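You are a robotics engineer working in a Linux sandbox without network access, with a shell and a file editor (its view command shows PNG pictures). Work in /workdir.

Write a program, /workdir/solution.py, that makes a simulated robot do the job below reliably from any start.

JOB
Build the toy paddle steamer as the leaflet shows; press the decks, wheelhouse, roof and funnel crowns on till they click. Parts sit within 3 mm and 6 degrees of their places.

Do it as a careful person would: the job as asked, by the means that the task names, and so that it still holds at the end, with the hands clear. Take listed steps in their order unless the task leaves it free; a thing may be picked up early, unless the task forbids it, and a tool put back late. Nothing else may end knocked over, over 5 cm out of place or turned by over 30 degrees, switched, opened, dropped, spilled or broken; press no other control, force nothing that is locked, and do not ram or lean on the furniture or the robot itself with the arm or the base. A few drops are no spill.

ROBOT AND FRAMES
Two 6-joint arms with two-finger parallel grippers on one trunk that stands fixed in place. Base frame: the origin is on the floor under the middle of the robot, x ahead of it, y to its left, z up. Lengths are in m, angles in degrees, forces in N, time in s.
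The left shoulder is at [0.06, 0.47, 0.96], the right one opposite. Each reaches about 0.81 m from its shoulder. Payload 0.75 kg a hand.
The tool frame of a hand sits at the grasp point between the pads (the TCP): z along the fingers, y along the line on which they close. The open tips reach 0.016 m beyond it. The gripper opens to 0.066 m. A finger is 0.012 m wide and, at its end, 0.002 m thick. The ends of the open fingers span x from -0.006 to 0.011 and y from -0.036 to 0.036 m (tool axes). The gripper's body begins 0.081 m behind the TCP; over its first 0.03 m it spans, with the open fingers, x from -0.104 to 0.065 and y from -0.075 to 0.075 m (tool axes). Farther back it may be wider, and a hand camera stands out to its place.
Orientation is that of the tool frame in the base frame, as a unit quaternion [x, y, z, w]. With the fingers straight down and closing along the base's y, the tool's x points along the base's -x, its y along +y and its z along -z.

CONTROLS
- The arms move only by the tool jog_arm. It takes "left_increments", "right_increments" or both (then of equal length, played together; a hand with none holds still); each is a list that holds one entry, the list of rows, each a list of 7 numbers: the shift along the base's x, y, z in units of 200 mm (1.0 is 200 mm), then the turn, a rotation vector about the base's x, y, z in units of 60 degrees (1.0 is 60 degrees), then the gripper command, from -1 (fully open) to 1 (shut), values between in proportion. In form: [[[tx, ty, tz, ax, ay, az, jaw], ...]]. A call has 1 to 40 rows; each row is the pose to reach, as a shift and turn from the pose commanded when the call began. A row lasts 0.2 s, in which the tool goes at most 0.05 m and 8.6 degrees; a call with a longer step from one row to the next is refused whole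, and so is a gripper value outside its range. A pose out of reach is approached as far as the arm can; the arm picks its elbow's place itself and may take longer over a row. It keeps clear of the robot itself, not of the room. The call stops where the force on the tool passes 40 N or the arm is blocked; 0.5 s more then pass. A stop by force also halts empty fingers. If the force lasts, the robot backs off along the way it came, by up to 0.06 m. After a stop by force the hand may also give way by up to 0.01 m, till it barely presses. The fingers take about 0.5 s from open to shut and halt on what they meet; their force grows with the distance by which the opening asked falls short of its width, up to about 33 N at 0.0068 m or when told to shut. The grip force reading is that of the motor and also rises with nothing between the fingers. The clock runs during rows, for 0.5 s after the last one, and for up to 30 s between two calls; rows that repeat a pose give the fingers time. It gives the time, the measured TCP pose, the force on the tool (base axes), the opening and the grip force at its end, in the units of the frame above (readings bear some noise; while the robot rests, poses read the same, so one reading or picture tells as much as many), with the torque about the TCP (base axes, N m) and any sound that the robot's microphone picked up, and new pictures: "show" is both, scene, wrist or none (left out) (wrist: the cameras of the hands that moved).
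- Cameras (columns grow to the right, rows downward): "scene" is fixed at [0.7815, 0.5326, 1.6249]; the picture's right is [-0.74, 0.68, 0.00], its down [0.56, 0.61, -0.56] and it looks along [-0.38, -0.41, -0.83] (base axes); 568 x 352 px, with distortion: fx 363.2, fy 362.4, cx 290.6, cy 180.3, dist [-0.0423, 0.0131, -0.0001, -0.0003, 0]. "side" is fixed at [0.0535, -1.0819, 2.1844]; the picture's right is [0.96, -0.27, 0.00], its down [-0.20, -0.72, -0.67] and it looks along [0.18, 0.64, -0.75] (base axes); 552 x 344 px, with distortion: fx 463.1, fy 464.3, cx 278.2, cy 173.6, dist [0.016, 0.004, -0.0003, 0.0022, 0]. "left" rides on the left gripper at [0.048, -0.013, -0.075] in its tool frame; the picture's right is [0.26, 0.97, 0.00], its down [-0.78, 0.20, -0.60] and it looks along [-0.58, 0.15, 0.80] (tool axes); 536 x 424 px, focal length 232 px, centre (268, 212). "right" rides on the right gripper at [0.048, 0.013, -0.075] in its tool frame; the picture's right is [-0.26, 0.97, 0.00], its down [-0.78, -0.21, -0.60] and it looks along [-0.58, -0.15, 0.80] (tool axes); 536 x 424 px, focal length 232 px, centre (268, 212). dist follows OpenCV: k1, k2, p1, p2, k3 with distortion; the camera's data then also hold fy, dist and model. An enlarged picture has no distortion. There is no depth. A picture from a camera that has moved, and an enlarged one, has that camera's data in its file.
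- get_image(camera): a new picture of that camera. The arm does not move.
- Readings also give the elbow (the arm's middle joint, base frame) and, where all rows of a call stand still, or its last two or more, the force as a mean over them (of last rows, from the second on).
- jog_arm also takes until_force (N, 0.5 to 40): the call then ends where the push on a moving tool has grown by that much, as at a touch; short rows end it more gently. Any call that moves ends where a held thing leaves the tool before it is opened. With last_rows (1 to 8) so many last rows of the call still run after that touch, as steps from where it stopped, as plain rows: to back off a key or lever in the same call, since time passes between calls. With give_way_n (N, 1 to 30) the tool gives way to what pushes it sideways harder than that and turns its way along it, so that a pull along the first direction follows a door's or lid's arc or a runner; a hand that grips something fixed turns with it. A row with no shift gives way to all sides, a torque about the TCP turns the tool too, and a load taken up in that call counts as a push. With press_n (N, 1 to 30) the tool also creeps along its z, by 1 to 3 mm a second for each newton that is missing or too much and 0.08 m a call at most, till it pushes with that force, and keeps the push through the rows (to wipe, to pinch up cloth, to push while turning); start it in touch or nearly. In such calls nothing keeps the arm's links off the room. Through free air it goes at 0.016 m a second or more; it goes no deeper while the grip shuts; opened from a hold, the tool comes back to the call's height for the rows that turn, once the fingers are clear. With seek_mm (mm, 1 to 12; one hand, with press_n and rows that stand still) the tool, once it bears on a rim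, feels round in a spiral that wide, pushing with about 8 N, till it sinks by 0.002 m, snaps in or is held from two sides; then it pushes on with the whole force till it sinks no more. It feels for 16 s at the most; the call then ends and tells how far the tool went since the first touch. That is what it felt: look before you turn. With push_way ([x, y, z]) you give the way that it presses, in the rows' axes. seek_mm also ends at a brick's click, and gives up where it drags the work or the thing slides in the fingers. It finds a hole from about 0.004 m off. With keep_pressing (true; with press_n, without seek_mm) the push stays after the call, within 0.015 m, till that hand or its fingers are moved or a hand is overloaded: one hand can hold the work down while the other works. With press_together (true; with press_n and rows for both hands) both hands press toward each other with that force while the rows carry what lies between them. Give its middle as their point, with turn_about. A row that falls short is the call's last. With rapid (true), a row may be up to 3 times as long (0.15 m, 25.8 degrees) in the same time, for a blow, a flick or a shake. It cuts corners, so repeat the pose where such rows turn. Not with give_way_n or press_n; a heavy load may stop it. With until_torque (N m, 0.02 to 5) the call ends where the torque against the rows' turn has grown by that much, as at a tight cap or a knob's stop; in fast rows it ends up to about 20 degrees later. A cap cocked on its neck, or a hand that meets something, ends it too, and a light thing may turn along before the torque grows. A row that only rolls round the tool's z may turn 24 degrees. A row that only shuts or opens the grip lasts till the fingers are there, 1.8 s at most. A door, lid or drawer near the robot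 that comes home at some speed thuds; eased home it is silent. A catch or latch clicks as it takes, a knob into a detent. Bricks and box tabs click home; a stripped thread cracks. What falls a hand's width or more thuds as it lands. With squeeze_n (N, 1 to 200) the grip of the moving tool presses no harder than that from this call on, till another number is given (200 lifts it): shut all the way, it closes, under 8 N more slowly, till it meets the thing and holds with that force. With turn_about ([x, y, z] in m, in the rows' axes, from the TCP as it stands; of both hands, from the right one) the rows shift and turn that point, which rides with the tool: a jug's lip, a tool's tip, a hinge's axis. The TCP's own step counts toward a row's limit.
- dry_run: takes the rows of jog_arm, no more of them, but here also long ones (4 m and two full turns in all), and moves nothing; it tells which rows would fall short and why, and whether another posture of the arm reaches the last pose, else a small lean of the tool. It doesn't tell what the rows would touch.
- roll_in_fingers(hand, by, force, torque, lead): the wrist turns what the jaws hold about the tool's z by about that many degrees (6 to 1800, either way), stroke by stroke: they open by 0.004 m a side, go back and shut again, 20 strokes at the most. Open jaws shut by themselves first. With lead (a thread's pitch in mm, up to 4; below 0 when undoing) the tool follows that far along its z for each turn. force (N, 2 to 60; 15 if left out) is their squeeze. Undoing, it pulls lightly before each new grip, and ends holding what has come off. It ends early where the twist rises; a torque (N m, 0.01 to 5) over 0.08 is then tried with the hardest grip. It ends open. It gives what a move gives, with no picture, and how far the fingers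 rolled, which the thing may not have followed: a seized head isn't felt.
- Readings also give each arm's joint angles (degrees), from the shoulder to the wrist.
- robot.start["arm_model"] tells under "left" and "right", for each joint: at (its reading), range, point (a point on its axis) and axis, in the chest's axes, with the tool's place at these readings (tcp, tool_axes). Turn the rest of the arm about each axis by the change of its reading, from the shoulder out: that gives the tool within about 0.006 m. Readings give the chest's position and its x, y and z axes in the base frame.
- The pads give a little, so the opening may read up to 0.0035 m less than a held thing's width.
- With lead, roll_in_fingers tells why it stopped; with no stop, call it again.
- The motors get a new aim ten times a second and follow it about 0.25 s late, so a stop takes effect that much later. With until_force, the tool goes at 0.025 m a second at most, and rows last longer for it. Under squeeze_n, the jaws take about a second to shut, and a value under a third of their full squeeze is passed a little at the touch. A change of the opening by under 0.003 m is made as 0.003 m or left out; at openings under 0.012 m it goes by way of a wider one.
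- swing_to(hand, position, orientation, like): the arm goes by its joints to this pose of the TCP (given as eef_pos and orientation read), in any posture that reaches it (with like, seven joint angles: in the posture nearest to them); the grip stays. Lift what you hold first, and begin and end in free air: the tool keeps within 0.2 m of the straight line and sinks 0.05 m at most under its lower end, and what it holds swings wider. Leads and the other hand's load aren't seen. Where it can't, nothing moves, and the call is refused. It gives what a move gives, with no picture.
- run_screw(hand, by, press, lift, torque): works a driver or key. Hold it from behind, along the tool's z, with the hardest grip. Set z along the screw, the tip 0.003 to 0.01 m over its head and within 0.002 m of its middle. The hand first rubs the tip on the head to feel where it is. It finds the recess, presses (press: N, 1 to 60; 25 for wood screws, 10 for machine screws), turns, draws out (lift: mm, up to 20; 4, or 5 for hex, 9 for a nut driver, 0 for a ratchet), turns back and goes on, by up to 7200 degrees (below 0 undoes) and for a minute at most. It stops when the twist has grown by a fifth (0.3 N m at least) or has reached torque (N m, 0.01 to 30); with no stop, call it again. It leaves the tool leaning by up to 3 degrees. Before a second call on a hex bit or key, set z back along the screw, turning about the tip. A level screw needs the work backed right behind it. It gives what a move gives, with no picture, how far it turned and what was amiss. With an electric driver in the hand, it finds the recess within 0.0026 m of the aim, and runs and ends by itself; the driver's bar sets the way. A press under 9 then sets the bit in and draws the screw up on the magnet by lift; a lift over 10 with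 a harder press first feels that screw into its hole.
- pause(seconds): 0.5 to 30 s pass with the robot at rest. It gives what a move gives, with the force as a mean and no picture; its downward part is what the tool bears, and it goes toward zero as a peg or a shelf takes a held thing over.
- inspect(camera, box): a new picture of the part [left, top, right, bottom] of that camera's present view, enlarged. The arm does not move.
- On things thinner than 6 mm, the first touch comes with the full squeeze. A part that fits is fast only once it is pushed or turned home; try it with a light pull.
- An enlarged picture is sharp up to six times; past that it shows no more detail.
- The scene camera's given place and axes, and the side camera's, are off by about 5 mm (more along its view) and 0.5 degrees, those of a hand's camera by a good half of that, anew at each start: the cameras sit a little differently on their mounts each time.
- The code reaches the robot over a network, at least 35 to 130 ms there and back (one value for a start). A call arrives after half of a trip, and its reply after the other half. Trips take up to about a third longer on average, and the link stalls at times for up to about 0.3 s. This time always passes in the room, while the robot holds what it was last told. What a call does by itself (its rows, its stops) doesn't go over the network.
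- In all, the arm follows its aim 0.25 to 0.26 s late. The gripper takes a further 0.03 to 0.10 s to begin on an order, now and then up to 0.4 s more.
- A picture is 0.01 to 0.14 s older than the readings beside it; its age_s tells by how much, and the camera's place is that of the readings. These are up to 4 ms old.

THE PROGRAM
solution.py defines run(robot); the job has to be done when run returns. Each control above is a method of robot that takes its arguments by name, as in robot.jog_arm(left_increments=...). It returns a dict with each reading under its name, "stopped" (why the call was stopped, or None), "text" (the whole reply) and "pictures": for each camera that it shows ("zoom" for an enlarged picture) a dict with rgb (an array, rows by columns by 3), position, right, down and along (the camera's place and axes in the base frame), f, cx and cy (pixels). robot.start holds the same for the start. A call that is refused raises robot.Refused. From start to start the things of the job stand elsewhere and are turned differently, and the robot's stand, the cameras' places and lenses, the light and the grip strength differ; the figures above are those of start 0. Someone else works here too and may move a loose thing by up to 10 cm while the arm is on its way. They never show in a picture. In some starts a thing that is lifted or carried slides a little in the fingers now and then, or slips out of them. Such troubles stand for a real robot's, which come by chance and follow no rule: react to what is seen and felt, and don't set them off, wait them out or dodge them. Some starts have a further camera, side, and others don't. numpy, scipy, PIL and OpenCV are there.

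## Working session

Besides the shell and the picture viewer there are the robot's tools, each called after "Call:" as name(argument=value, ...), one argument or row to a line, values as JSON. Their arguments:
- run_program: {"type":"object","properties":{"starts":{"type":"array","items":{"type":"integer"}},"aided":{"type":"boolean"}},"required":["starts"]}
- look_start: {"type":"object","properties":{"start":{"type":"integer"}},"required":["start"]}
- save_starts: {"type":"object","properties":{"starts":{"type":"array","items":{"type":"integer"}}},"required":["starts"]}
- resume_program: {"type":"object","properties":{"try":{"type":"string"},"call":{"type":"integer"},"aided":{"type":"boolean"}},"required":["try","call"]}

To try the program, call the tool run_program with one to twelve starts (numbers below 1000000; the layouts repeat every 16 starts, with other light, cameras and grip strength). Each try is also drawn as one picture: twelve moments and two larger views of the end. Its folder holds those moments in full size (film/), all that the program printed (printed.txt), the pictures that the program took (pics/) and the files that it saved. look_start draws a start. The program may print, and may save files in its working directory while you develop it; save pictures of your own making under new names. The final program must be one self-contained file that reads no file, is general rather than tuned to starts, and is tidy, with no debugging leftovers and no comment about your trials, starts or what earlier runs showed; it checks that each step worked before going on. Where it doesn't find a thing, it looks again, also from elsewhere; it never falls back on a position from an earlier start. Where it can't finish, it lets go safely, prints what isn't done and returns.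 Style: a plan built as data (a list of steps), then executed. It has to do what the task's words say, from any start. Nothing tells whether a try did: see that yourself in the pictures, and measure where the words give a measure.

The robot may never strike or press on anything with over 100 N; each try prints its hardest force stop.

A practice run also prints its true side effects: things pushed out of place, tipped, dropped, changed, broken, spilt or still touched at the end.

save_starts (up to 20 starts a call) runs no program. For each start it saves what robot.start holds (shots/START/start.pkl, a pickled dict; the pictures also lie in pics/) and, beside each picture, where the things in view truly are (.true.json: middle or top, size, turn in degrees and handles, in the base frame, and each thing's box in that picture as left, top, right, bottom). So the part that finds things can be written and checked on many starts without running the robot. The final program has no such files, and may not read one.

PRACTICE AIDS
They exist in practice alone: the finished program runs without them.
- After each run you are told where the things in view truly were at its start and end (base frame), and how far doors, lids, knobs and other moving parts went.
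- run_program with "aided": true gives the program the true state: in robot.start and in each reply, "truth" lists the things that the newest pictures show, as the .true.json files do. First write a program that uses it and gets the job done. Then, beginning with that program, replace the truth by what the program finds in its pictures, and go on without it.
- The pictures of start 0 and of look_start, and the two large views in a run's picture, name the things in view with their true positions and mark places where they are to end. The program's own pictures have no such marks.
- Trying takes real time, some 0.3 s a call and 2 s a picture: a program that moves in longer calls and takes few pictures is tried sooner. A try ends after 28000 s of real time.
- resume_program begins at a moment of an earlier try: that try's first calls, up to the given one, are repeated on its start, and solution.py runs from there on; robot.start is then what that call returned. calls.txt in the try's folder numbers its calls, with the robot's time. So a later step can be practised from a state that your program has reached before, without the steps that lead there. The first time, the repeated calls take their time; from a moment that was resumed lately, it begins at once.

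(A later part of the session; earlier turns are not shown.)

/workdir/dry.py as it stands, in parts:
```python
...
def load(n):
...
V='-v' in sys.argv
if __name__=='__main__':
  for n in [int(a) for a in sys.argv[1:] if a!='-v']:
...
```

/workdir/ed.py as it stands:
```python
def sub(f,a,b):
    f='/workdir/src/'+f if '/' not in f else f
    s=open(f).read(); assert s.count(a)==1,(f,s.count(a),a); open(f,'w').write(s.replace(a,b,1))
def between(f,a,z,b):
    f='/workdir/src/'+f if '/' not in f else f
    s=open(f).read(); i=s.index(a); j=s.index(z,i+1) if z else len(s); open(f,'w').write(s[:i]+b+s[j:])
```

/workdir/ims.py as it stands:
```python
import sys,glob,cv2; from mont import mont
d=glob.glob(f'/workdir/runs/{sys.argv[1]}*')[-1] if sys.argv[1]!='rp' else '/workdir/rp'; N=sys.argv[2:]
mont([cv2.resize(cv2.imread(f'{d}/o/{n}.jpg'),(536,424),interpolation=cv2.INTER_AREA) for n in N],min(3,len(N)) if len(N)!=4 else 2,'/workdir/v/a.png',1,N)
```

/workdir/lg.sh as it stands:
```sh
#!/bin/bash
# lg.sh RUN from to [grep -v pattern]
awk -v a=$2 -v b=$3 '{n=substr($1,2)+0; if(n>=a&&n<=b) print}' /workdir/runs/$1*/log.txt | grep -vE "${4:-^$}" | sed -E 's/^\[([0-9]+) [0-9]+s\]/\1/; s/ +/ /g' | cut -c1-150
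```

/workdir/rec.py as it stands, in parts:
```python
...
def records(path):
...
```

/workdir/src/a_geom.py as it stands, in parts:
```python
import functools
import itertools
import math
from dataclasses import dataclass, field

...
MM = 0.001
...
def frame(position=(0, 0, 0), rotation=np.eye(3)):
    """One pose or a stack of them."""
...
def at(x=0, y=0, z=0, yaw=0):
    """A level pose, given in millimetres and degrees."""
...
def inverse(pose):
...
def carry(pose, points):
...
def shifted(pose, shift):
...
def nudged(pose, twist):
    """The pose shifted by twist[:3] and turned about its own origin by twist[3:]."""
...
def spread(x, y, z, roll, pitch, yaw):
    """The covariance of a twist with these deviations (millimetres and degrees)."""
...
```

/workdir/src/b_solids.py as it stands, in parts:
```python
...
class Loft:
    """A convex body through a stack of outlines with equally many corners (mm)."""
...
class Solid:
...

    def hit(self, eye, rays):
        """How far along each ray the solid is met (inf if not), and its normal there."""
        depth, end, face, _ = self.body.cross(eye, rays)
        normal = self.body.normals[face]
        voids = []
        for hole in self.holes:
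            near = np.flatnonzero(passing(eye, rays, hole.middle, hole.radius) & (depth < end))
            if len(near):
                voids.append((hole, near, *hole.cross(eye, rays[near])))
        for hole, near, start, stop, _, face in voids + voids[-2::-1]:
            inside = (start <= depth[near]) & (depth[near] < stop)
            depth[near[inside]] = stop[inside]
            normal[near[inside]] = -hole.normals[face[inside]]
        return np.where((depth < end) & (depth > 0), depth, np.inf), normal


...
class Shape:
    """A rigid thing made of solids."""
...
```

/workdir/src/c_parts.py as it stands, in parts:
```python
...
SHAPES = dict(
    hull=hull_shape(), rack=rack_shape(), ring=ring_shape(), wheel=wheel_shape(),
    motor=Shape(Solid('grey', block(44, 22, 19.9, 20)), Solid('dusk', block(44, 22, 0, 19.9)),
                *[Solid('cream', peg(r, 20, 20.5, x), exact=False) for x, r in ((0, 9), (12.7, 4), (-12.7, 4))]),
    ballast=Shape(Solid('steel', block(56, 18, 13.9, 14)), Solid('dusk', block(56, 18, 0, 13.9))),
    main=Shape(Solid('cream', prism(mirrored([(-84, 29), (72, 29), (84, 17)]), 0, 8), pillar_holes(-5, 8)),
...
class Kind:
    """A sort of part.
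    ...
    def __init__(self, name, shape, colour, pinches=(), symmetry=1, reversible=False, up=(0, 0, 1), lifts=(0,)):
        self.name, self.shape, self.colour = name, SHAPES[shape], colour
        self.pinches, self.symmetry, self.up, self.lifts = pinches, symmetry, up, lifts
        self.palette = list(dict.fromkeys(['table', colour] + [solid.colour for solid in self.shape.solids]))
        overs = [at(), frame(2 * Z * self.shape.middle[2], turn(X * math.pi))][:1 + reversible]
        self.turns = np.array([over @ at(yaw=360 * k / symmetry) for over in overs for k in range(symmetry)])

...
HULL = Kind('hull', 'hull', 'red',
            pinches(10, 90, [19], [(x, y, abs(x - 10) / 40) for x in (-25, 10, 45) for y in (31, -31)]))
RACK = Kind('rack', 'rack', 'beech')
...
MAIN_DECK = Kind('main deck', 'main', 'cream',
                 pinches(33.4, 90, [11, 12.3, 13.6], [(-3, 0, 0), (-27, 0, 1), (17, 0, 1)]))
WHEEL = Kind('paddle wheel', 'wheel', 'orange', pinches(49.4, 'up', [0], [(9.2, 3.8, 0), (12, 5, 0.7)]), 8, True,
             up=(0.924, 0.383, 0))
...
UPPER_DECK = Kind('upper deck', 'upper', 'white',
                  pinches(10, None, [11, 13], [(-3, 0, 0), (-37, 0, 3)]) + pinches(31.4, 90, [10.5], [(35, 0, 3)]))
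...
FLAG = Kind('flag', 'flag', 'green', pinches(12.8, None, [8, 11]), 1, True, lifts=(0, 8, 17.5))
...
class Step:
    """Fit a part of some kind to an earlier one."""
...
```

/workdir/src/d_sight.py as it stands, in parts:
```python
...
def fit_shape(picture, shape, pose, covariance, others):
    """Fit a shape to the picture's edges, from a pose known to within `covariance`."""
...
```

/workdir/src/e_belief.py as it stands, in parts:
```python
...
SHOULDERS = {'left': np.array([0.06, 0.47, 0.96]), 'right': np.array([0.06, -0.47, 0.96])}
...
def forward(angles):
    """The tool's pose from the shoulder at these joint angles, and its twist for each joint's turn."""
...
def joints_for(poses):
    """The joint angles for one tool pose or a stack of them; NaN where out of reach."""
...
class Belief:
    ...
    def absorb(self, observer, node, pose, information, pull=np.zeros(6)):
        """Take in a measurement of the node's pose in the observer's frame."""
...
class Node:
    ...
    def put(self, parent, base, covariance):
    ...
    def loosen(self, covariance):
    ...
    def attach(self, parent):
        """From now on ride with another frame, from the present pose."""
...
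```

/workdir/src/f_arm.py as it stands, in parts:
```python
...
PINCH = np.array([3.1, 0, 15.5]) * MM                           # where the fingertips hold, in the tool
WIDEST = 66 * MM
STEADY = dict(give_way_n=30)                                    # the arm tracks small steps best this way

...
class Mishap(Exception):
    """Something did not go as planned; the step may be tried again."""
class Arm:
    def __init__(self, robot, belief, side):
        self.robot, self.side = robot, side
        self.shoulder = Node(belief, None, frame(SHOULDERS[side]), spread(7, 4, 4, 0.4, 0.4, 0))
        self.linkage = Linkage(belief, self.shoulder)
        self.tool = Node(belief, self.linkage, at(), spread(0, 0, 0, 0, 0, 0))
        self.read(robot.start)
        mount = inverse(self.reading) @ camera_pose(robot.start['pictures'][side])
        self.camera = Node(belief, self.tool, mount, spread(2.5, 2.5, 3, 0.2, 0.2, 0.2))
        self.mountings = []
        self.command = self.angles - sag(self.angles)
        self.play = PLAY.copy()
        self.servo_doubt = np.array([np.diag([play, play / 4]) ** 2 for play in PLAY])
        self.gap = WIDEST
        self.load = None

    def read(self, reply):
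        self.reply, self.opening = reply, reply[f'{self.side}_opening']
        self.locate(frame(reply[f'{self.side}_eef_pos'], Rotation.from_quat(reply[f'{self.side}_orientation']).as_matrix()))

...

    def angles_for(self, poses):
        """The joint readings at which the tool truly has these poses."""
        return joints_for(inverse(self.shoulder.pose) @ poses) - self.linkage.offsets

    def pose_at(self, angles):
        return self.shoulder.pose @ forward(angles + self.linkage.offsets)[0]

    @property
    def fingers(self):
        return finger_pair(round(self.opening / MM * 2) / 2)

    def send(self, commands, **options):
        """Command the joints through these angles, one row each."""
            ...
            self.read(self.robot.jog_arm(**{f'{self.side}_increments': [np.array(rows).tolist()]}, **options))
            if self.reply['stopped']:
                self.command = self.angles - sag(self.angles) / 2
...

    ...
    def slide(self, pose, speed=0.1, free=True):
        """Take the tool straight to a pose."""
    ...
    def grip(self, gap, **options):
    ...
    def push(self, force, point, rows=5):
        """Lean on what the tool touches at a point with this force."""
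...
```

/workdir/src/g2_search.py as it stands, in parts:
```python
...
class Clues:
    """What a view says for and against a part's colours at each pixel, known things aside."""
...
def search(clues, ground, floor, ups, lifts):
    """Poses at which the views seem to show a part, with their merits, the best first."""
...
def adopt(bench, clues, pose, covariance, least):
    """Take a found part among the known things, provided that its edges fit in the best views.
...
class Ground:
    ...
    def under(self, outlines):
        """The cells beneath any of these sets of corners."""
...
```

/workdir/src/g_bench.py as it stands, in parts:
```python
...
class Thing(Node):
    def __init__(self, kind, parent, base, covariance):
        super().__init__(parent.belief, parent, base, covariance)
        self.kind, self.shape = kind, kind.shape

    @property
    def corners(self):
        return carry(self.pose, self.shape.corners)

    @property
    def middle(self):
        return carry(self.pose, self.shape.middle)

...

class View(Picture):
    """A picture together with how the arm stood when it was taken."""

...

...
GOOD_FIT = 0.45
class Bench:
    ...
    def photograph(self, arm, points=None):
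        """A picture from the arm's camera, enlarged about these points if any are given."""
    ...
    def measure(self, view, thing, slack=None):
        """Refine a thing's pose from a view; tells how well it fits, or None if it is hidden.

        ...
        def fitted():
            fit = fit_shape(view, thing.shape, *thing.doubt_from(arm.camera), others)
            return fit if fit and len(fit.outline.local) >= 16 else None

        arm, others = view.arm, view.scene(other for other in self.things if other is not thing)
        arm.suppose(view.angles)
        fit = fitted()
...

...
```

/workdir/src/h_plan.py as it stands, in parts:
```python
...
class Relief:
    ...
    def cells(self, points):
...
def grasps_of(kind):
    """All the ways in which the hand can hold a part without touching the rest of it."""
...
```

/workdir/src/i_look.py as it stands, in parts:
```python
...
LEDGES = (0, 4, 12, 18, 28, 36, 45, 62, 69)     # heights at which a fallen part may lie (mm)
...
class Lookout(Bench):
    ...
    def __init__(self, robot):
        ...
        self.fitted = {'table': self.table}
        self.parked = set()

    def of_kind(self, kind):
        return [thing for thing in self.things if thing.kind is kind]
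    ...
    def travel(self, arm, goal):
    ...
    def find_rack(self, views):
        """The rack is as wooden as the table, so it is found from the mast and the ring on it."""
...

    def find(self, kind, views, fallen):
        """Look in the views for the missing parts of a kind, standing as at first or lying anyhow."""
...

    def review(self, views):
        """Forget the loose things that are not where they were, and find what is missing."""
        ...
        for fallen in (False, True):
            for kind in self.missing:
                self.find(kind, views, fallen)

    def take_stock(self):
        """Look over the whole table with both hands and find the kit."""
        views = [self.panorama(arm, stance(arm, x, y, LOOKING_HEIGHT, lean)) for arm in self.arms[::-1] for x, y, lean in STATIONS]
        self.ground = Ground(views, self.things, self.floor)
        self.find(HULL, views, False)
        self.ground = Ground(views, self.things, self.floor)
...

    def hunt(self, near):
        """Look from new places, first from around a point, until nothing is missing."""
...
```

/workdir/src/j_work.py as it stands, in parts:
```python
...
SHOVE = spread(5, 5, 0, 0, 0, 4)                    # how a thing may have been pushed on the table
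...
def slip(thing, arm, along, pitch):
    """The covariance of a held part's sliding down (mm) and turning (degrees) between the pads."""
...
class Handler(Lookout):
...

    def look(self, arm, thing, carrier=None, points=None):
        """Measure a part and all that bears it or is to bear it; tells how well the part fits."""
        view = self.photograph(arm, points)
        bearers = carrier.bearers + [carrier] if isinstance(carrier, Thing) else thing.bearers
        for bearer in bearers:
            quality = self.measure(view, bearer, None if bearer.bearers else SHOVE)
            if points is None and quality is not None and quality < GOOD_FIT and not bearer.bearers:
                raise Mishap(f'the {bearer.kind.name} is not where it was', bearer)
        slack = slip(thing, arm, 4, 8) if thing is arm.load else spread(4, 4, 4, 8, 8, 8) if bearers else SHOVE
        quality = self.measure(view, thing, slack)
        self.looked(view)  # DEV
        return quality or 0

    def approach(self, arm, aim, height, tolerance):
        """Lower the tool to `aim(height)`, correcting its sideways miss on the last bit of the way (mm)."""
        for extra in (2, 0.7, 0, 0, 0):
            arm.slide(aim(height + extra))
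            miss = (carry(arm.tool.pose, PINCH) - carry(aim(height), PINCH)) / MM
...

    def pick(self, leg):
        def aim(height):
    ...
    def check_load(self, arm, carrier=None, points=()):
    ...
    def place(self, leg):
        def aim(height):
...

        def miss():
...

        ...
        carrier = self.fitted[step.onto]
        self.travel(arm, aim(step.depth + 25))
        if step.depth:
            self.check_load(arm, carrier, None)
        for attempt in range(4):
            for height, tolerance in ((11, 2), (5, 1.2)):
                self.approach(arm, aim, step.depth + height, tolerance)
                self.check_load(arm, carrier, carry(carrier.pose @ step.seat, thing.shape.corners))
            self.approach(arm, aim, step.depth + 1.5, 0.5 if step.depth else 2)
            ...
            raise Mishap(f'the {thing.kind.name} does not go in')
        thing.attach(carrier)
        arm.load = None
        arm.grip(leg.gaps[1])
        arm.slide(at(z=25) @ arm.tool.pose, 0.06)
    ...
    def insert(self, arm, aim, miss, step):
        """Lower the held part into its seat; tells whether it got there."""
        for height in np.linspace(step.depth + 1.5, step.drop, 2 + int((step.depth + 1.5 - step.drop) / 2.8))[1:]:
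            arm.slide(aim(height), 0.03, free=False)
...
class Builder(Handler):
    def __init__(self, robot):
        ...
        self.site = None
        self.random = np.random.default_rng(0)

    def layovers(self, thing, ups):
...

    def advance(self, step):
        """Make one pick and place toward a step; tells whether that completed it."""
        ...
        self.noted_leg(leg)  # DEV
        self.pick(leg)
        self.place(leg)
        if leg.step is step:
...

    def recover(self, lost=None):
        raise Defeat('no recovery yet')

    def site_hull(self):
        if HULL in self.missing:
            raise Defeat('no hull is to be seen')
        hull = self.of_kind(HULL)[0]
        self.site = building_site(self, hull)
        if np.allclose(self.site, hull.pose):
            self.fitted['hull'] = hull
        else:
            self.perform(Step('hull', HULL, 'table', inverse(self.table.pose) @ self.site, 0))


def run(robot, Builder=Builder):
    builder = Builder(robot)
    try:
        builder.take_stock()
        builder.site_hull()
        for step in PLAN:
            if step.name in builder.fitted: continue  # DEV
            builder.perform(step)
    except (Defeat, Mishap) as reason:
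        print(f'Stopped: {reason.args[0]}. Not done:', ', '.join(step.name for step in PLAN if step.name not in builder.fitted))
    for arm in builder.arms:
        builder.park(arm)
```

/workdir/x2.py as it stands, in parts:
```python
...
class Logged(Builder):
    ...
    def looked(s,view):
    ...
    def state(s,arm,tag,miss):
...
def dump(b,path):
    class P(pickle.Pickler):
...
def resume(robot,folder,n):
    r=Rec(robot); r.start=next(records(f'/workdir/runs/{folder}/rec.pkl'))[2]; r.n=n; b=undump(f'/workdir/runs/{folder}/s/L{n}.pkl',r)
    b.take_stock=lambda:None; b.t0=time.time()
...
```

View /workdir/v/a.png

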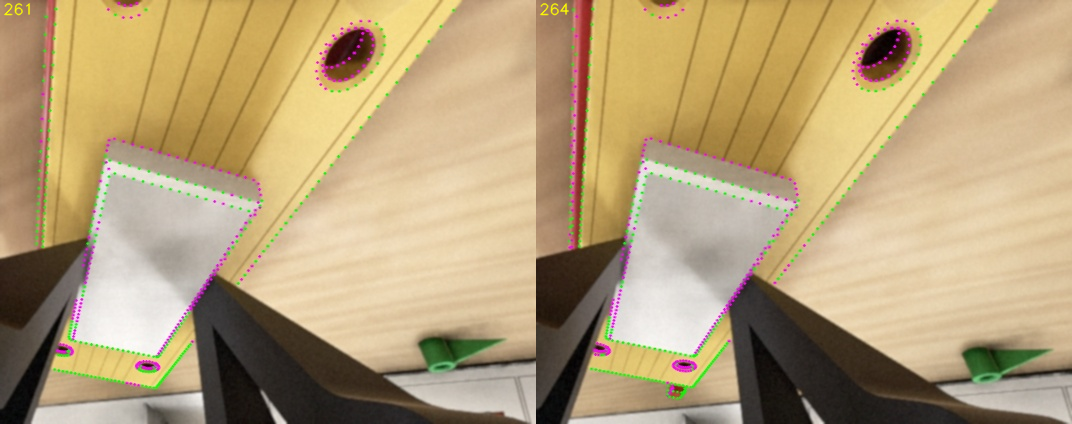

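```bash
cd /workdir && python - <<'EOF'
from ed import *
sub('b_solids.py','''    def hit(self, eye, rays):''','''    def moved(self, pose):
        body, *holes = (Loft(carry(pose, loft.outlines) / MM) for loft in [self.body] + self.holes)
        return Solid(self.colour, body, holes, self.exact)

    def hit(self, eye, rays):''')
sub('c_parts.py',"name, SHAPES[shape], colour","name, SHAPES.get(shape, shape), colour")
sub('g_bench.py','''        self.kind, self.shape = kind, kind.shape
''','''        self.kind, self.shape = kind, kind.shape
        self.riders, self.whole = [], kind.shape

    def take_aboard(self, part):
        """From now on be recognised together with a part that was fitted."""
        pose = inverse(self.pose) @ part.pose
        self.riders.append(part)
        self.whole = Shape(*self.whole.solids, *(solid.moved(pose) for solid in part.shape.solids))
''')
between('g_bench.py','    @property\n    def bearers','class View','\n')
s=open('src/g_bench.py').read().replace('> 0.95\n\n\nclass','> 0.95\n\n\nclass'); open('src/g_bench.py','w').write(s)
sub('g_bench.py','fit_shape(view, thing.shape,','fit_shape(view, thing.whole,')
sub('g_bench.py','if other is not thing)\n','if other not in [thing] + thing.riders)\n')
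sub('f_arm.py','''            if self.reply['stopped']:''','''            self.clicked |= any(word in str(self.reply.get('heard')) for word in ('snap', 'click'))
            if self.reply['stopped']:''')
sub('f_arm.py','''        self.load = None
''','''        self.load = None
        self.clicked = False
''')
sub('i_look.py','''        self.parked = set()
''','''        self.parked = set()
        self.random = np.random.default_rng(0)
''')
between('i_look.py','    def find(self, kind','    def review','''    def find_boat(self, views):
        """Find the hull with all that is fitted to it so far."""
        known = self.fitted.get('hull')
        clues = [Clues(view, Kind('boat', known.whole, 'red') if known else HULL, self.things) for view in views]
        found = [pair for clue in clues for pair in search([clue], self.ground, self.floor, (HULL.up,), (0,))[:1]]
        for _, pose in sorted(found, key=lambda pair: -pair[0])[:5]:
            if adopt(self, clues, pose, spread(15, 15, 0.1, 0.05, 0.05, 5), GOOD_FIT):
                if known:
                    known.put(self.table, self.things.pop().local, spread(1.5, 1.5, 0.1, 0.05, 0.05, 1))
                    self.things += [known] + known.riders
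                return

    def find_parts(self, kind, views, fallen):
        """Look in the views for the missing parts of a kind, standing as at first or lying anyhow."""
        clues = [Clues(view, kind, self.things) for view in views]
        ups, lifts = (kind.rests, LEDGES) if fallen else ((kind.up,), kind.lifts)
        tilt = 12 if fallen or kind is WHEEL else 3 if any(lifts) else 0.05
        for merit, pose in search(clues, self.ground, self.floor, ups, lifts):
            if kind in self.missing and merit > 0.15:
                adopt(self, clues, pose, spread(4, 4, 0.1 + tilt / 4, tilt, tilt, max(tilt, 5)), max(GOOD_FIT, 0.9 - merit))

''')
sub('i_look.py','''            for kind in self.missing:
                self.find(kind, views, fallen)
''','''            for kind in self.missing:
                if kind is HULL:
                    self.find_boat(views)
                elif kind is RACK:
                    self.find_rack(views)
                else:
                    self.find_parts(kind, views, fallen)
''')
sub('i_look.py','self.find(HULL, views, False)','self.find_boat(views)')
between('j_work.py','    def look(self','    def approach','''    def look(self, arm, thing, carrier=None, points=None):
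        """Measure a part and what bears it or is to bear it; tells how well the part fits."""
        view, base = self.photograph(arm, points), carrier or thing.parent
        if isinstance(base, Thing):
            base = base if base.parent is self.table else self.fitted['hull']
            quality = self.measure(view, base, SHOVE)
            if points is None and quality is not None and quality < GOOD_FIT:
                self.looked(view)  # DEV
                raise Mishap(f'the {base.kind.name} is not where it was', base)
            if carrier in base.riders:
                self.measure(view, carrier)
        slack = slip(thing, arm, 4, 8) if thing is arm.load else SHOVE if base is self.table else spread(4, 4, 4, 8, 8, 8)
        quality = self.measure(view, thing, slack)
        self.looked(view)  # DEV
        return quality or 0

''')
between('j_work.py','        self.travel(arm, aim(step.depth + 25))','        for attempt in range(4)','''        if step.depth and thing.kind in (MAIN_DECK, UPPER_DECK):
            abeam = carrier.pose[:3, 1] * np.sign(carrier.pose[:3, 1] @ (SHOULDERS[arm.side] - carrier.middle))
            self.travel(arm, shifted(aim(step.depth + 25), 45 * MM * abeam))
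            self.check_load(arm, carrier, None)
        self.travel(arm, aim(step.depth + 25))
        if step.depth:
            self.check_load(arm, carrier, None)
        arm.clicked = False
''')
sub('j_work.py','''        thing.attach(carrier)
        arm.load = None
''','''        if step.depth:
            (carrier if carrier.parent is self.table else self.fitted['hull']).loosen(SHOVE / 9)
            self.belief.absorb(carrier, thing, step.seat @ inverse(leg.twin), np.diag([1, 1, 0, 0, 0, 0]) / (0.7 * MM) ** 2)
        thing.attach(carrier)
        arm.load = None
''')
between('j_work.py','        for height in np.linspace(step.depth + 1.5','\n\n# -----','''        def press(force):
            arm.push(-force * Z, carry(arm.tool.pose, PINCH), 3)
            self.state(arm, 'push %d' % force, miss())  # DEV

        for height in np.linspace(step.depth + 1.5, step.drop, 2 + int((step.depth + 1.5 - step.drop) / 4.4))[1:]:
            arm.slide(aim(height), 0.03, free=False)
            self.state(arm, 'down %.1f' % height, miss())  # DEV
            for force in (8, 13) if step.depth else ():
                if miss()[2] > height + 2.5:
                    press(force)
            if step.depth and miss()[2] > max(height + 2.5, step.depth - 2.2):
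                return False
        if step.drop or not step.depth:
            return True
        for force in (8, 15, 22, 29, 35, 40) if step.click else (8, 15, 22, 29):
            press(force)
            home = arm.clicked if step.click else force > 8 and miss()[2] < force / 12
            if home:
                break
        press(3)
        return home
''')
sub('j_work.py','''        self.random = np.random.default_rng(0)
''','''        self.way_back = None
''')
sub('j_work.py','''        self.pick(leg)
''','''        self.way_back = self.reversal(leg)
        self.pick(leg)
''')
sub('j_work.py','''    def advance(self''','''    def reversal(self, leg):
        """The leg that puts a part back where it is now."""
        thing, rack = leg.thing, self.fitted.get('rack')
        racked = rack and thing.kind is not HULL and self.ground.under([rack.corners])[self.ground.cells(thing.middle)]
        onto, depth = ('rack', 14) if racked else ('table', 0)
        step = Step(onto, thing.kind, onto, inverse(self.fitted[onto].pose) @ thing.pose, depth, drop=1)
        return replace(leg, step=step, twin=at(), gaps=leg.gaps[::-1])

    def advance(self''')
between('j_work.py','    def recover','    def site_hull','''    def recover(self, lost=None):
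        """After a mishap, put down what is held and find again what went astray."""
        astray = [lost] if lost else []
        for arm in self.arms:
            if arm.load and arm.opening > self.way_back.width / 2:
                with contextlib.suppress(Mishap):
                    self.place(self.way_back)
            if arm.load:
                astray.append(arm.load)
                self.let_go(arm)
        near = astray[0].middle if astray else self.site[:3, 3]
        self.things = [thing for thing in self.things if not any(thing in [other] + other.riders for other in astray)]
        with contextlib.suppress(Mishap):
            self.hunt(near)

    def let_go(self, arm):
        """Lower whatever is still in the fingers to where it came from, and open them."""
        leg = self.way_back
        with contextlib.suppress(Mishap):
            if arm.opening > MM:
                origin = at(z=3) @ self.fitted[leg.step.onto].pose @ leg.step.seat @ leg.reach
                self.travel(arm, origin)
                arm.slide(origin, 0.03, free=False)
        arm.load.attach(self.table)
        arm.load = None
        arm.grip(leg.gaps[1])

''')
sub('a_geom.py','import functools','import contextlib\nimport functools')
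sub('a_geom.py','dataclass, field','dataclass, field, replace')
EOF
cat > sm.sh <<'EOF'
#!/bin/bash
# sm.sh RUN : summary of a run's logs
for d in /workdir/runs/$1*; do echo "== $(basename $d) legs $(grep -c LEG $d/log.txt) mouths $(grep -c mouth $d/log.txt) snaps $(grep -c snap $d/log.txt) $(tail -1 $d/log.txt | cut -c1-90)"; grep -E "MISHAP|stock \['|hunt|GONE|CHECK" $d/log.txt | cut -c1-130 | head -${2:-12}; done
EOF
chmod +x sm.sh; python dry.py 7
```

```text
7 15s 22 legs  funn>:l7/5 padd>:l10/7 hull:l6/5 flag:l12/0
```

Call:
run_program(
  starts=[23,24],
)

```text
start 23: the program ran to its end; ended at 1348 s after 1322 calls; force stops 1, the hardest at 65 N; side effects: boat flag on the floor; picture: runs/031_start23/film.png
truly, at the start (base frame, m): boat hull middle [0.467, 0.041, 0.755], turned -91.0 degrees; ballast bar middle [0.54, 0.149, 0.738], turned 88.0 degrees; clockwork motor middle [0.31, 0.111, 0.741], turned -151.0 degrees; paddle wheel middle [0.37, -0.023, 0.755], turned -74.0 degrees; deck pillar middle [0.421, 0.4, 0.751], turned -17.0 degrees; deck pillar middle [0.395, 0.156, 0.751], turned -79.0 degrees; deck pillar middle [0.255, 0.369, 0.751], turned 18.0 degrees; deck pillar middle [0.554, 0.07, 0.751], turned 136.0 degrees; boat funnel middle [0.363, 0.045, 0.753], turned 171.0 degrees; boat funnel middle [0.555, 0.006, 0.753], turned 166.0 degrees; boat saloon middle [0.442, 0.327, 0.744], turned -88.0 degrees; boat mast middle [0.372, 0.383, 0.782], turned -90.0 degrees; boat flag middle [0.294, 0.368, 0.74], turned 72.0 degrees; life ring middle [0.373, 0.253, 0.76], turned -90.0 degrees; main deck middle [0.514, 0.385, 0.739], turned 98.0 degrees; funnel crown middle [0.553, -0.428, 0.737], turned -112.0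 degrees
truly, at the end (base frame, m): boat hull middle [0.367, -0.006, 0.755], turned -131.0 degrees; ballast bar middle [0.346, -0.031, 0.742], turned -131.0 degrees; clockwork motor middle [0.404, 0.036, 0.745], turned -131.0 degrees; paddle wheel middle [0.449, 0.087, 0.758], turned 49.0 degrees; deck pillar middle [0.349, -0.055, 0.78], turned -167.0 degrees; deck pillar middle [0.32, -0.03, 0.78], turned -176.0 degrees; boat funnel middle [0.398, 0.029, 0.822], turned 175.0 degrees; boat funnel middle [0.375, 0.004, 0.822], turned -153.0 degrees; boat saloon middle [0.373, 0.001, 0.78], turned 49.0 degrees; boat mast middle [0.306, -0.075, 0.8], turned -31.0 degrees; boat flag middle [0.139, 0.325, -0.005], turned -81.0 degrees; life ring middle [0.289, -0.095, 0.771], turned -50.0 degrees; main deck middle [0.37, -0.002, 0.768], turned -131.0 degrees; funnel crown middle [0.398, 0.029, 0.844], turned 10.0 degrees; funnel crown middle [0.375, 0.004, 0.844], turned 110.0 degrees; upper deck middle [0.373, 0.001, 0.803], turned -131.0 degrees
Stopped: the flag could not be fitted. Not done: flag

start 24: the program ran to its end; ended at 1264 s after 1128 calls; force stops 0; side effects: none; picture: runs/031_start24/film.png
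truly, at the start (base frame, m): boat hull middle [0.503, -0.08, 0.762], turned -85.0 degrees; ballast bar middle [0.339, 0.041, 0.745], turned 92.0 degrees; clockwork motor middle [0.365, -0.225, 0.748], turned 170.0 degrees; paddle wheel middle [0.398, -0.07, 0.761], turned -71.0 degrees; deck pillar middle [0.325, 0.316, 0.758], turned 150.0 degrees; deck pillar middle [0.464, 0.113, 0.758], turned -101.0 degrees; deck pillar middle [0.304, 0.096, 0.758], turned 12.0 degrees; deck pillar middle [0.38, 0.074, 0.758], turned 89.0 degrees; boat funnel middle [0.44, -0.378, 0.76], turned -77.0 degrees; boat funnel middle [0.376, -0.166, 0.76], turned 161.0 degrees; boat saloon middle [0.463, 0.282, 0.751], turned 87.0 degrees; boat mast middle [0.406, 0.287, 0.789], turned -90.0 degrees; boat flag middle [0.578, 0.078, 0.747], turned -72.0 degrees; life ring middle [0.407, 0.157, 0.767], turned -90.0 degrees; main deck middle [0.542, 0.22, 0.746], turned -96.0 degrees; funnel crown middle [0.372, -0.34, 0.744], turned 56.0 degrees
truly, at the end (base frame, m): boat hull middle [0.398, -0.045, 0.762], turned 142.0 degrees; ballast bar middle [0.373, -0.025, 0.749], turned 142.0 degrees; clockwork motor middle [0.442, -0.08, 0.752], turned -38.0 degrees; paddle wheel middle [0.495, -0.122, 0.765], turned 142.0 degrees; deck pillar middle [0.371, 0.0, 0.787], turned 101.0 degrees; deck pillar middle [0.348, -0.03, 0.787], turned -106.0 degrees; deck pillar middle [0.463, -0.073, 0.787], turned 159.0 degrees; boat funnel middle [0.408, -0.053, 0.829], turned 141.0 degrees; boat funnel middle [0.435, -0.075, 0.829], turned -73.0 degrees; boat saloon middle [0.405, -0.051, 0.787], turned 142.0 degrees; boat mast middle [0.325, 0.011, 0.807], turned 129.0 degrees; boat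 flag middle [0.334, 0.002, 0.845], turned 131.0 degrees; life ring middle [0.305, 0.028, 0.778], turned -57.0 degrees; main deck middle [0.402, -0.049, 0.774], turned 142.0 degrees; funnel crown middle [0.408, -0.053, 0.851], turned 11.0 degrees; funnel crown middle [0.435, -0.075, 0.851], turned 81.0 degrees
```

```bash
cd /workdir && ./sm.sh 031
```

```text
== 031_start23 legs 32 mouths 24 snaps 6 [1321 1345s] hunt ['flag']
[498 547s] MISHAP the upper deck is not where it was
[510 556s] hunt []
[825 898s] MISHAP the fingers did not close on the flag
[826 899s] MISHAP no flag is to be seen
[838 907s] hunt []
[851 925s] MISHAP the fingers did not close on the flag
[863 932s] hunt []
[865 943s] MISHAP the flag is not where it was
[877 954s] hunt []
[890 975s] MISHAP the fingers did not close on the flag
[902 983s] hunt []
[904 991s] MISHAP the flag is not where it was
== 031_start24 legs 28 mouths 38 snaps 6 [1127 1260s] PLACED flag flag q 0.82 [ -0.    0.1   0.7   0.3   0.4 -11.3]
[454 510s] MISHAP the hull is not where it was
[477 534s] hunt []
[716 800s] MISHAP the crown does not go in
[742 828s] hunt []
[803 892s] MISHAP the crown does not go in
[825 916s] hunt []
[838 936s] MISHAP the hull is not where it was
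[860 961s] hunt []
[1008 1138s] MISHAP the life ring has shifted in the fingers
[1040 1167s] hunt []
```

```bash
cd /workdir && cp -r src old/src_ctx5b
./lg.sh 031_start23 494 512; ./lg.sh 031_start23 812 855; python ims.py 031_start23 498 $(ls runs/031_start23/o | sed 's/.jpg//' | sort -n | awk '$1>812&&$1<826')
```

```text
495 JUMP hull 0.50>0.46
495 look hull 0.50 d0.2/0.7; pillar 0.94 d0.9/0.4
495 PLACED forward starboard pillar pillar q 0.94 [ 0. -0.5 0.7 0.2 -0.3 0. ]
495 LEG upper deck -> upper deck right cost 5.6 tilt 5/5 skew 0 pinch [-3. 0. 11.] spare [16. 16.] [ 0.52 -0.19] [0.38 0.01] real 613
498 look upper deck 0.05 d0.8/0.1
498 MISHAP the upper deck is not where it was
510 adopt upper deck 0 least 0.45 [0.6 0.5 0.62] [ 0.531 -0.258 0.73 ] [0. 0. 1.]
510 adopt upper deck 180 least 0.58 [0.67 0.64 0.66] [ 0.531 -0.259 0.73 ] [-0. -0. 1.]
510 hunt []
510 LEG upper deck -> upper deck right cost 5.5 tilt 5/5 skew 0 pinch [-3. 0. 11.] spare [16. 16.] [ 0.53 -0.26] [0.38 0.01] real 628
512 look upper deck 0.75 d1.0/0.2
812 look flag 0.82 d0.3/0.2
813 approach 15 2 [-2.9 0.7 -0.4]
814 approach 15 0.7 [ 2.5 -0.2 2.3]
815 approach 15 0 [-1.3 0.2 -1.3]
816 look flag 0.81 d0.3/0.1
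818 approach 0 2 [ 0.7 -2.8 3.8]
819 approach 0 0.7 [ 0.4 -1.7 1.6]
820 approach 0 0 [ 0.4 -1.5 1.6]
821 approach 0 0 [ 0.8 -1.5 1.4]
822 approach 0 0 [ 0.9 -1.1 1.3]
823 look flag 0.10 d0.2/0.0
824 grip 18.4 12.8
825 MISHAP the fingers did not close on the flag
826 MISHAP no flag is to be seen
838 adopt flag 0 least 0.54 [0.7] [0.295 0.388 0.733] [0.06 0.03 1. ]
838 hunt []
838 LEG flag -> flag left cost 10.6 tilt 11/10 skew 0 pinch [0. 0. 8.] spare [6. 6.] [0.3 0.39] [ 0.3 -0.07] real 1131
840 JUMP flag 0.51>0.42
840 look flag 0.51 d2.0/3.2
841 approach 17 2 [-0.6 -0.3 1.3]
842 look flag 0.50 d0.5/0.8
844 approach 0 2 [ 0.5 -1.6 4. ]
845 approach 0 0.7 [ 0.6 -1.4 3.8]
846 approach 0 0 [ 0.6 -1.4 3.8]
847 approach 0 0 [ 0.7 -1.4 3.7]
848 approach 0 0 [ 0.8 -1.4 3.7]
849 look flag 0.51 d0.6/0.6
850 grip 18.0 12.8
851 MISHAP the fingers did not close on the flag
```

View /workdir/runs/031_start24/film.png

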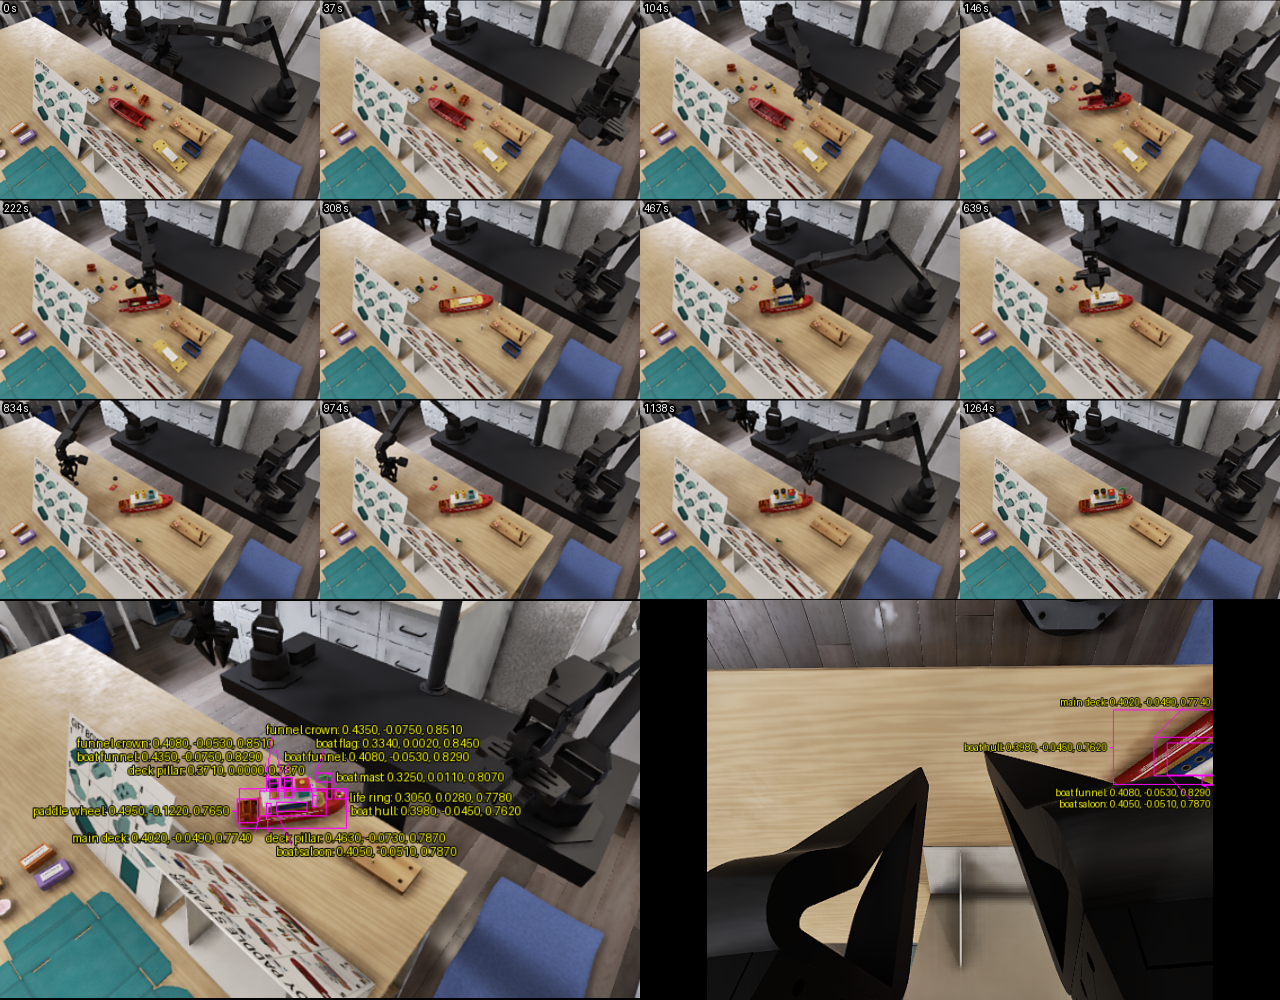

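View /workdir/v/a.png

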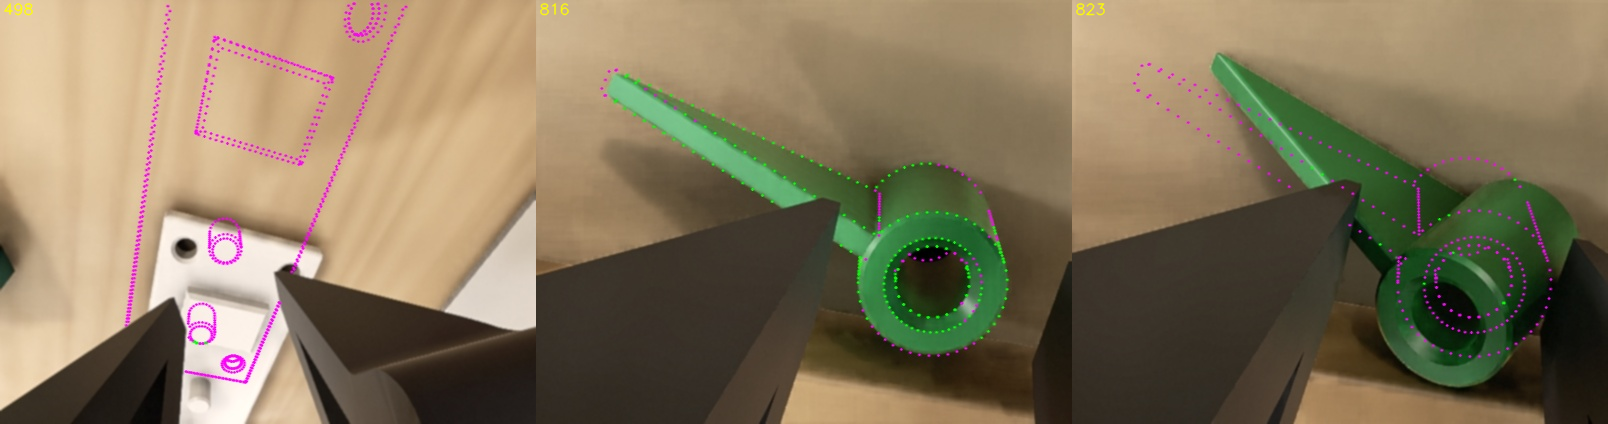

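```bash
cd /workdir && grep -E "MISHAP" runs/031_start23/log.txt | cut -c1-200 | tail -9; ./lg.sh 031_start23 809 811; python - <<'EOF'
from x2 import *
for i,(n,kw,r) in enumerate(records('runs/031_start23/rec.pkl')):
    if r.get('stopped'): print(i,r['stopped'],r['left_eef_pos'],r['left_opening'],np.array(kw['left_increments'][0])[-1],len(kw['left_increments'][0]))
    if 811<=i<=825 and 't' in r: print(i,r['left_eef_pos'],r['left_opening'],r['left_joint angles'],r['left_contact_force'])
G=grasps_of(FLAG); print(len(G.poses),np.isfinite(G.costs).sum(0))
EOF
```

```text
[904 991s] MISHAP the flag is not where it was
[929 1022s] MISHAP the fingers did not close on the flag
[954 1052s] MISHAP the fingers did not close on the flag
[978 1081s] MISHAP stopped in row 1 (left hand): the force on the tool passed its limit at 65 N (the readings are from after the stop); the commanded pose is now the measured one
[992 1102s] MISHAP the flag is not where it was
[1057 1153s] MISHAP no flag is to be seen
[1123 1201s] MISHAP no flag is to be seen
[1189 1249s] MISHAP no flag is to be seen
[1255 1297s] MISHAP no flag is to be seen
810 look hull 0.78 d0.4/0.2; life ring 0.59 d0.4/1.5
810 PLACED life ring life ring q 0.59 [-0.3 0.1 0. -0.1 1.5 -0. ]
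810 LEG flag -> flag left cost 14.6 tilt 9/10 skew 0 pinch [ 0. -0. 10.] spare [6. 6.] [0.3 0.38] [ 0.3 -0.07] real 1101
811 [0.3034, 0.3789, 0.7962] 0.0187 [18.7, 12.0, 0.0, 133.7, 3.5, 43.1, 11.8] [2.6, -1.2, -0.7]
813 [0.3002, 0.3805, 0.7714] 0.0187 [18.3, 16.7, 0.0, 134.1, 4.4, 38.9, 10.5] [0.5, 0.2, 0.7]
814 [0.3053, 0.3796, 0.7742] 0.0187 [18.3, 16.1, 0.0, 133.9, 4.0, 38.5, 11.0] [0.6, 0.1, -1.3]
815 [0.3017, 0.3799, 0.7705] 0.0187 [18.5, 16.9, 0.0, 134.0, 4.1, 38.4, 11.1] [0.4, 0.9, 0.9]
817 [0.3013, 0.3803, 0.765] 0.0187 [18.5, 18.0, 0.0, 134.0, 4.1, 37.5, 11.1] [-0.7, -1.6, 0.5]
818 [0.3035, 0.3772, 0.7603] 0.0194 [18.7, 18.9, 0.0, 134.0, 4.8, 35.8, 10.9] [-1.3, -4.0, 8.4]
819 [0.3032, 0.3783, 0.7581] 0.0194 [18.6, 19.3, 0.0, 134.1, 4.7, 35.4, 10.6] [0.1, -3.4, 10.9]
820 [0.3032, 0.3785, 0.7581] 0.0194 [18.6, 19.3, 0.0, 134.1, 4.6, 35.4, 10.6] [-0.6, -1.9, 12.6]
821 [0.3036, 0.3785, 0.7579] 0.0194 [18.6, 19.3, 0.0, 134.1, 4.6, 35.2, 10.6] [0.5, -2.4, 16.1]
822 [0.3038, 0.3788, 0.7578] 0.0194 [18.5, 19.5, 0.0, 133.7, 4.5, 35.8, 10.6] [0.3, -3.0, 16.8]
824 [0.3037, 0.3787, 0.7577] 0.0184 [18.5, 19.6, 0.0, 133.7, 4.5, 35.8, 10.8] [-0.8, -3.2, 17.6]
825 [0.3036, 0.3812, 0.7561] 0.0209 [18.1, 19.8, 0.0, 133.8, 4.3, 35.6, 10.8] [0.1, -1.0, 13.0]
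826 stopped in row 3 (left hand): the held thing left the tool; the commanded pose is now the measured one [0.2898, 0.372, 0.7971] 0.0191 [-0.29  -0.291  0.955 -0.044 -0.182 -0.21   0.43 ] 9
978 stopped in row 1 (left hand): the force on the tool passed its limit at 65 N (the readings are from after the stop); the commanded pose is now the measured one [0.2971, 0.3956, 0.7625] 0.0112 [0. 0. 0. 0. 0. 0. 1.] 1
1716 [1626 1628 1716]
```

```bash
cd /workdir && cat plot.py && cat > sv.py <<'EOF'
from x2 import *
def extract(folder,h):
    T=lambda r:frame(np.array(r[h+'_eef_pos'])-SHOULDERS[h],Rotation.from_quat(r[h+'_orientation']).as_matrix()); out=[]
    for i,(n,kw,r) in enumerate(records(f'runs/{folder}/rec.pkl')):
        if n=='start': q=joints_for(T(r)); C=forward(q-sag(q))[0]; t=0
        if h+'_increments' in kw:
            if r['stopped']: break
            rows=np.array(kw[h+'_increments'][0]); P=np.array([nudged(C,x[:6]*np.repeat([.2,60*DEG],3)) for x in rows]); C=P[-1]
            out.append(dict(i=i,gw='give_way_n' in kw,c=joints_for(P),q=joints_for(T(r)),F=r[h+'_contact_force'],t=r['t'],keys=[k for k in r if 'give' in k or 'gave' in k or 'reach' in k]))
    return out
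if __name__=='__main__':
    D={(f,h):extract(f,h) for f in('031_start23','031_start24') for h in SHOULDERS}; pickle.dump(D,open('v/sv.pkl','wb'))
    for d in D['031_start23','left']:
        if 810<d['i']<819 or 135<d['i']<160: print(d['i'],int(d['gw']),len(d['c']),((d['c'][-1]-p['c'][-1])/DEG).round(2),((d['q']-p['q'])/DEG).round(2),((d['c'][-1]-d['q']+sag(d['q']))/DEG).round(2),d['keys'])
        p=d
EOF
python sv.py | sed -E 's/ +/ /g'
```

```text
import numpy as np,cv2
C=[(0,0,255),(0,160,0),(255,0,0),(0,160,200),(200,0,200),(160,160,0),(0,0,0),(120,120,120)]
def plot(Y,X=None,w=460,h=300,title='',dots=False):
    Y=np.asarray(Y,float); Y=Y.reshape(len(Y),-1); X=np.arange(len(Y)) if X is None else np.asarray(X,float)
    im=np.full((h,w,3),255,np.uint8); lo,hi=np.nanmin(Y),np.nanmax(Y)+1e-9
    px=40+(X-X.min())/(np.ptp(X)+1e-9)*(w-50)
    for v in np.linspace(lo,hi,5):
        y=int(h-20-(v-lo)/(hi-lo)*(h-40)); cv2.line(im,(40,y),(w-10,y),(220,220,220)); cv2.putText(im,f'{v:.2f}',(0,y+4),0,0.35,(0,0,0))
    for k in range(Y.shape[1]):
        p=np.c_[px,h-20-(Y[:,k]-lo)/(hi-lo)*(h-40)]; p=p[np.isfinite(p[:,1])].astype(np.int32)
        if dots: [cv2.circle(im,tuple(map(int,a)),2,C[k%8],-1) for a in p]
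        else: cv2.polylines(im,[p],False,C[k%8],1,cv2.LINE_AA)
    cv2.putText(im,f'{title}  x {X.min():.2f}..{X.max():.2f}',(45,12),0,0.4,(0,0,0)); return im
136 1 3 [ 0.03 0.33 0.04 0.04 -0.47 -0.02] [ 0.03 0.17 0.17 -0.03 -0.45 -0.01] [ 0.34 1.12 -0.18 0.12 -0.1 0.38] []
137 1 1 [0. 0. 0. 0. 0. 0.] [ 0.1 0.11 0.11 0.08 -0.38 0.03] [ 0.24 1. -0.29 0.04 0.28 0.36] []
138 1 4 [-0. -3.93 -0.84 -0.38 2.83 0.5 ] [ 0.01 -2.42 -0.14 -0.14 2.64 0.4 ] [ 0.23 -0.52 -0.97 -0.21 0.47 0.45] []
140 0 28 [-18.65 9.57 -21.55 -11.95 9.45 140.42] [-18.16 7.84 -21.14 -11.91 9.52 140.69] [-0.26 1.33 -1.33 -0.19 0.46 0.18] []
142 1 3 [-0.06 1.78 1.52 -0.12 -2.7 -0.06] [-0.04 1.78 0.64 -0.04 -2.65 -0.02] [-0.28 1.34 -0.45 -0.26 0.41 0.15] []
143 1 2 [ 0. 0.13 0.16 -0.06 -0.05 -0.04] [-0.03 0.36 0.05 -0.02 0.16 0.07] [-0.25 1.11 -0.35 -0.3 0.19 0.04] []
145 1 2 [-0.06 0.46 0.06 0.3 -0.58 -0.69] [-0.01 0.53 -0.05 -0. -0.26 -0.39] [-0.31 1.05 -0.24 -0.01 -0.14 -0.26] []
146 1 3 [-0. 2.57 0.64 -0.05 -3.36 0.9 ] [ 0.01 2.34 0.87 0.04 -3.88 0.14] [-0.32 1.29 -0.48 -0.11 0.4 0.5 ] []
147 1 2 [-0. 0.18 -0.06 -0.2 0.09 0.15] [-0.08 0.45 0.11 -0.03 0.26 0.26] [-0.24 1.03 -0.64 -0.27 0.23 0.39] []
148 1 2 [ 0.63 -1.43 -0.66 -0.03 -0.23 -0.01] [ 0.07 0. -0.81 -0.1 0.13 0.16] [ 0.31 -0.4 -0.49 -0.2 -0.12 0.22] []
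149 1 2 [-0.01 -0.06 1. 0.04 -0.15 -0.58] [ 0.06 -0.1 1.18 -0.04 -0.96 0.14] [ 0.24 -0.37 -0.67 -0.12 0.68 -0.51] []
150 1 2 [-0.62 -0. -0.86 0.12 0.41 -0.14] [-0.04 -0.05 -0.56 0.04 0.82 -0.59] [-0.33 -0.32 -0.96 -0.04 0.26 -0.06] []
152 1 1 [0. 0. 0. 0. 0. 0.] [0. 0. 0. 0. 0. 0.] [-0.33 -0.32 -0.96 -0.04 0.26 -0.06] []
153 1 4 [ 0.01 -2.34 -0.42 0.05 2.86 -0.36] [-0.02 -1.81 -0.04 0.04 2.65 -0.26] [-0.3 -0.85 -1.34 -0.03 0.47 -0.16] []
155 0 9 [-8.86 -7.88 15.84 -2.15 -5.67 32.12] [-8.97 -7.96 14.75 -1.82 -5.37 31.4 ] [-0.2 -0.87 -0.27 -0.35 0.15 0.56] []
156 1 3 [ 0.02 2.41 0.45 -0.01 -1.6 0.13] [ 0.05 0.78 0.59 -0.1 -1.47 0.23] [-0.23 0.77 -0.42 -0.26 0.02 0.46] []
158 1 2 [-0.15 0.67 0.03 0.5 -0.85 -1.04] [ 0. 0.6 -0.02 -0.06 -0.69 0.09] [-0.38 0.84 -0.37 0.3 -0.14 -0.67] []
159 1 2 [-0.08 0.21 -0.04 0.28 -0.24 -0.26] [-0.09 0.23 -0.1 0.59 -0.48 -0.45] [-0.37 0.83 -0.32 -0.02 0.1 -0.48] []
811 0 22 [ 46.14 -42.38 85.95 5.5 -21.36 -52.61] [ 46.47 -42.84 83.36 5.65 -20.65 -52.46] [ 0.17 0.12 -0.58 -0.11 0.3 -0.25] []
813 1 3 [ 0.25 5.66 0.35 -0.8 -4.38 1.28] [ 0.45 4.76 0.47 -1. -4.26 1.45] [-0.02 1.07 -0.75 0.09 0.16 -0.42] []
814 1 2 [-0.71 -1.56 -0.85 0.47 -0.35 -0.99] [-0.06 -0.52 -0.32 0.45 -0.28 -0.57] [-0.67 0.02 -1.28 0.11 0.11 -0.85] []
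815 1 2 [-0.05 1.78 0.87 -0.27 -0.12 -0.04] [-0.16 0.73 0.17 -0.07 -0.08 -0.2 ] [-0.56 1.08 -0.59 -0.1 0.06 -0.69] []
817 1 2 [ 0.7 0.89 0.04 -0.19 -1.05 0.82] [-0. 1.09 0.02 0.04 -0.97 0.01] [ 0.14 0.88 -0.59 -0.33 -0.02 0.12] []
818 1 2 [ 0.05 1.4 0.02 -0.24 -1.63 0.31] [-0.21 0.82 0.03 -0.81 -1.77 0.3 ] [ 0.4 1.48 -0.6 0.24 0.13 0.13] []
```

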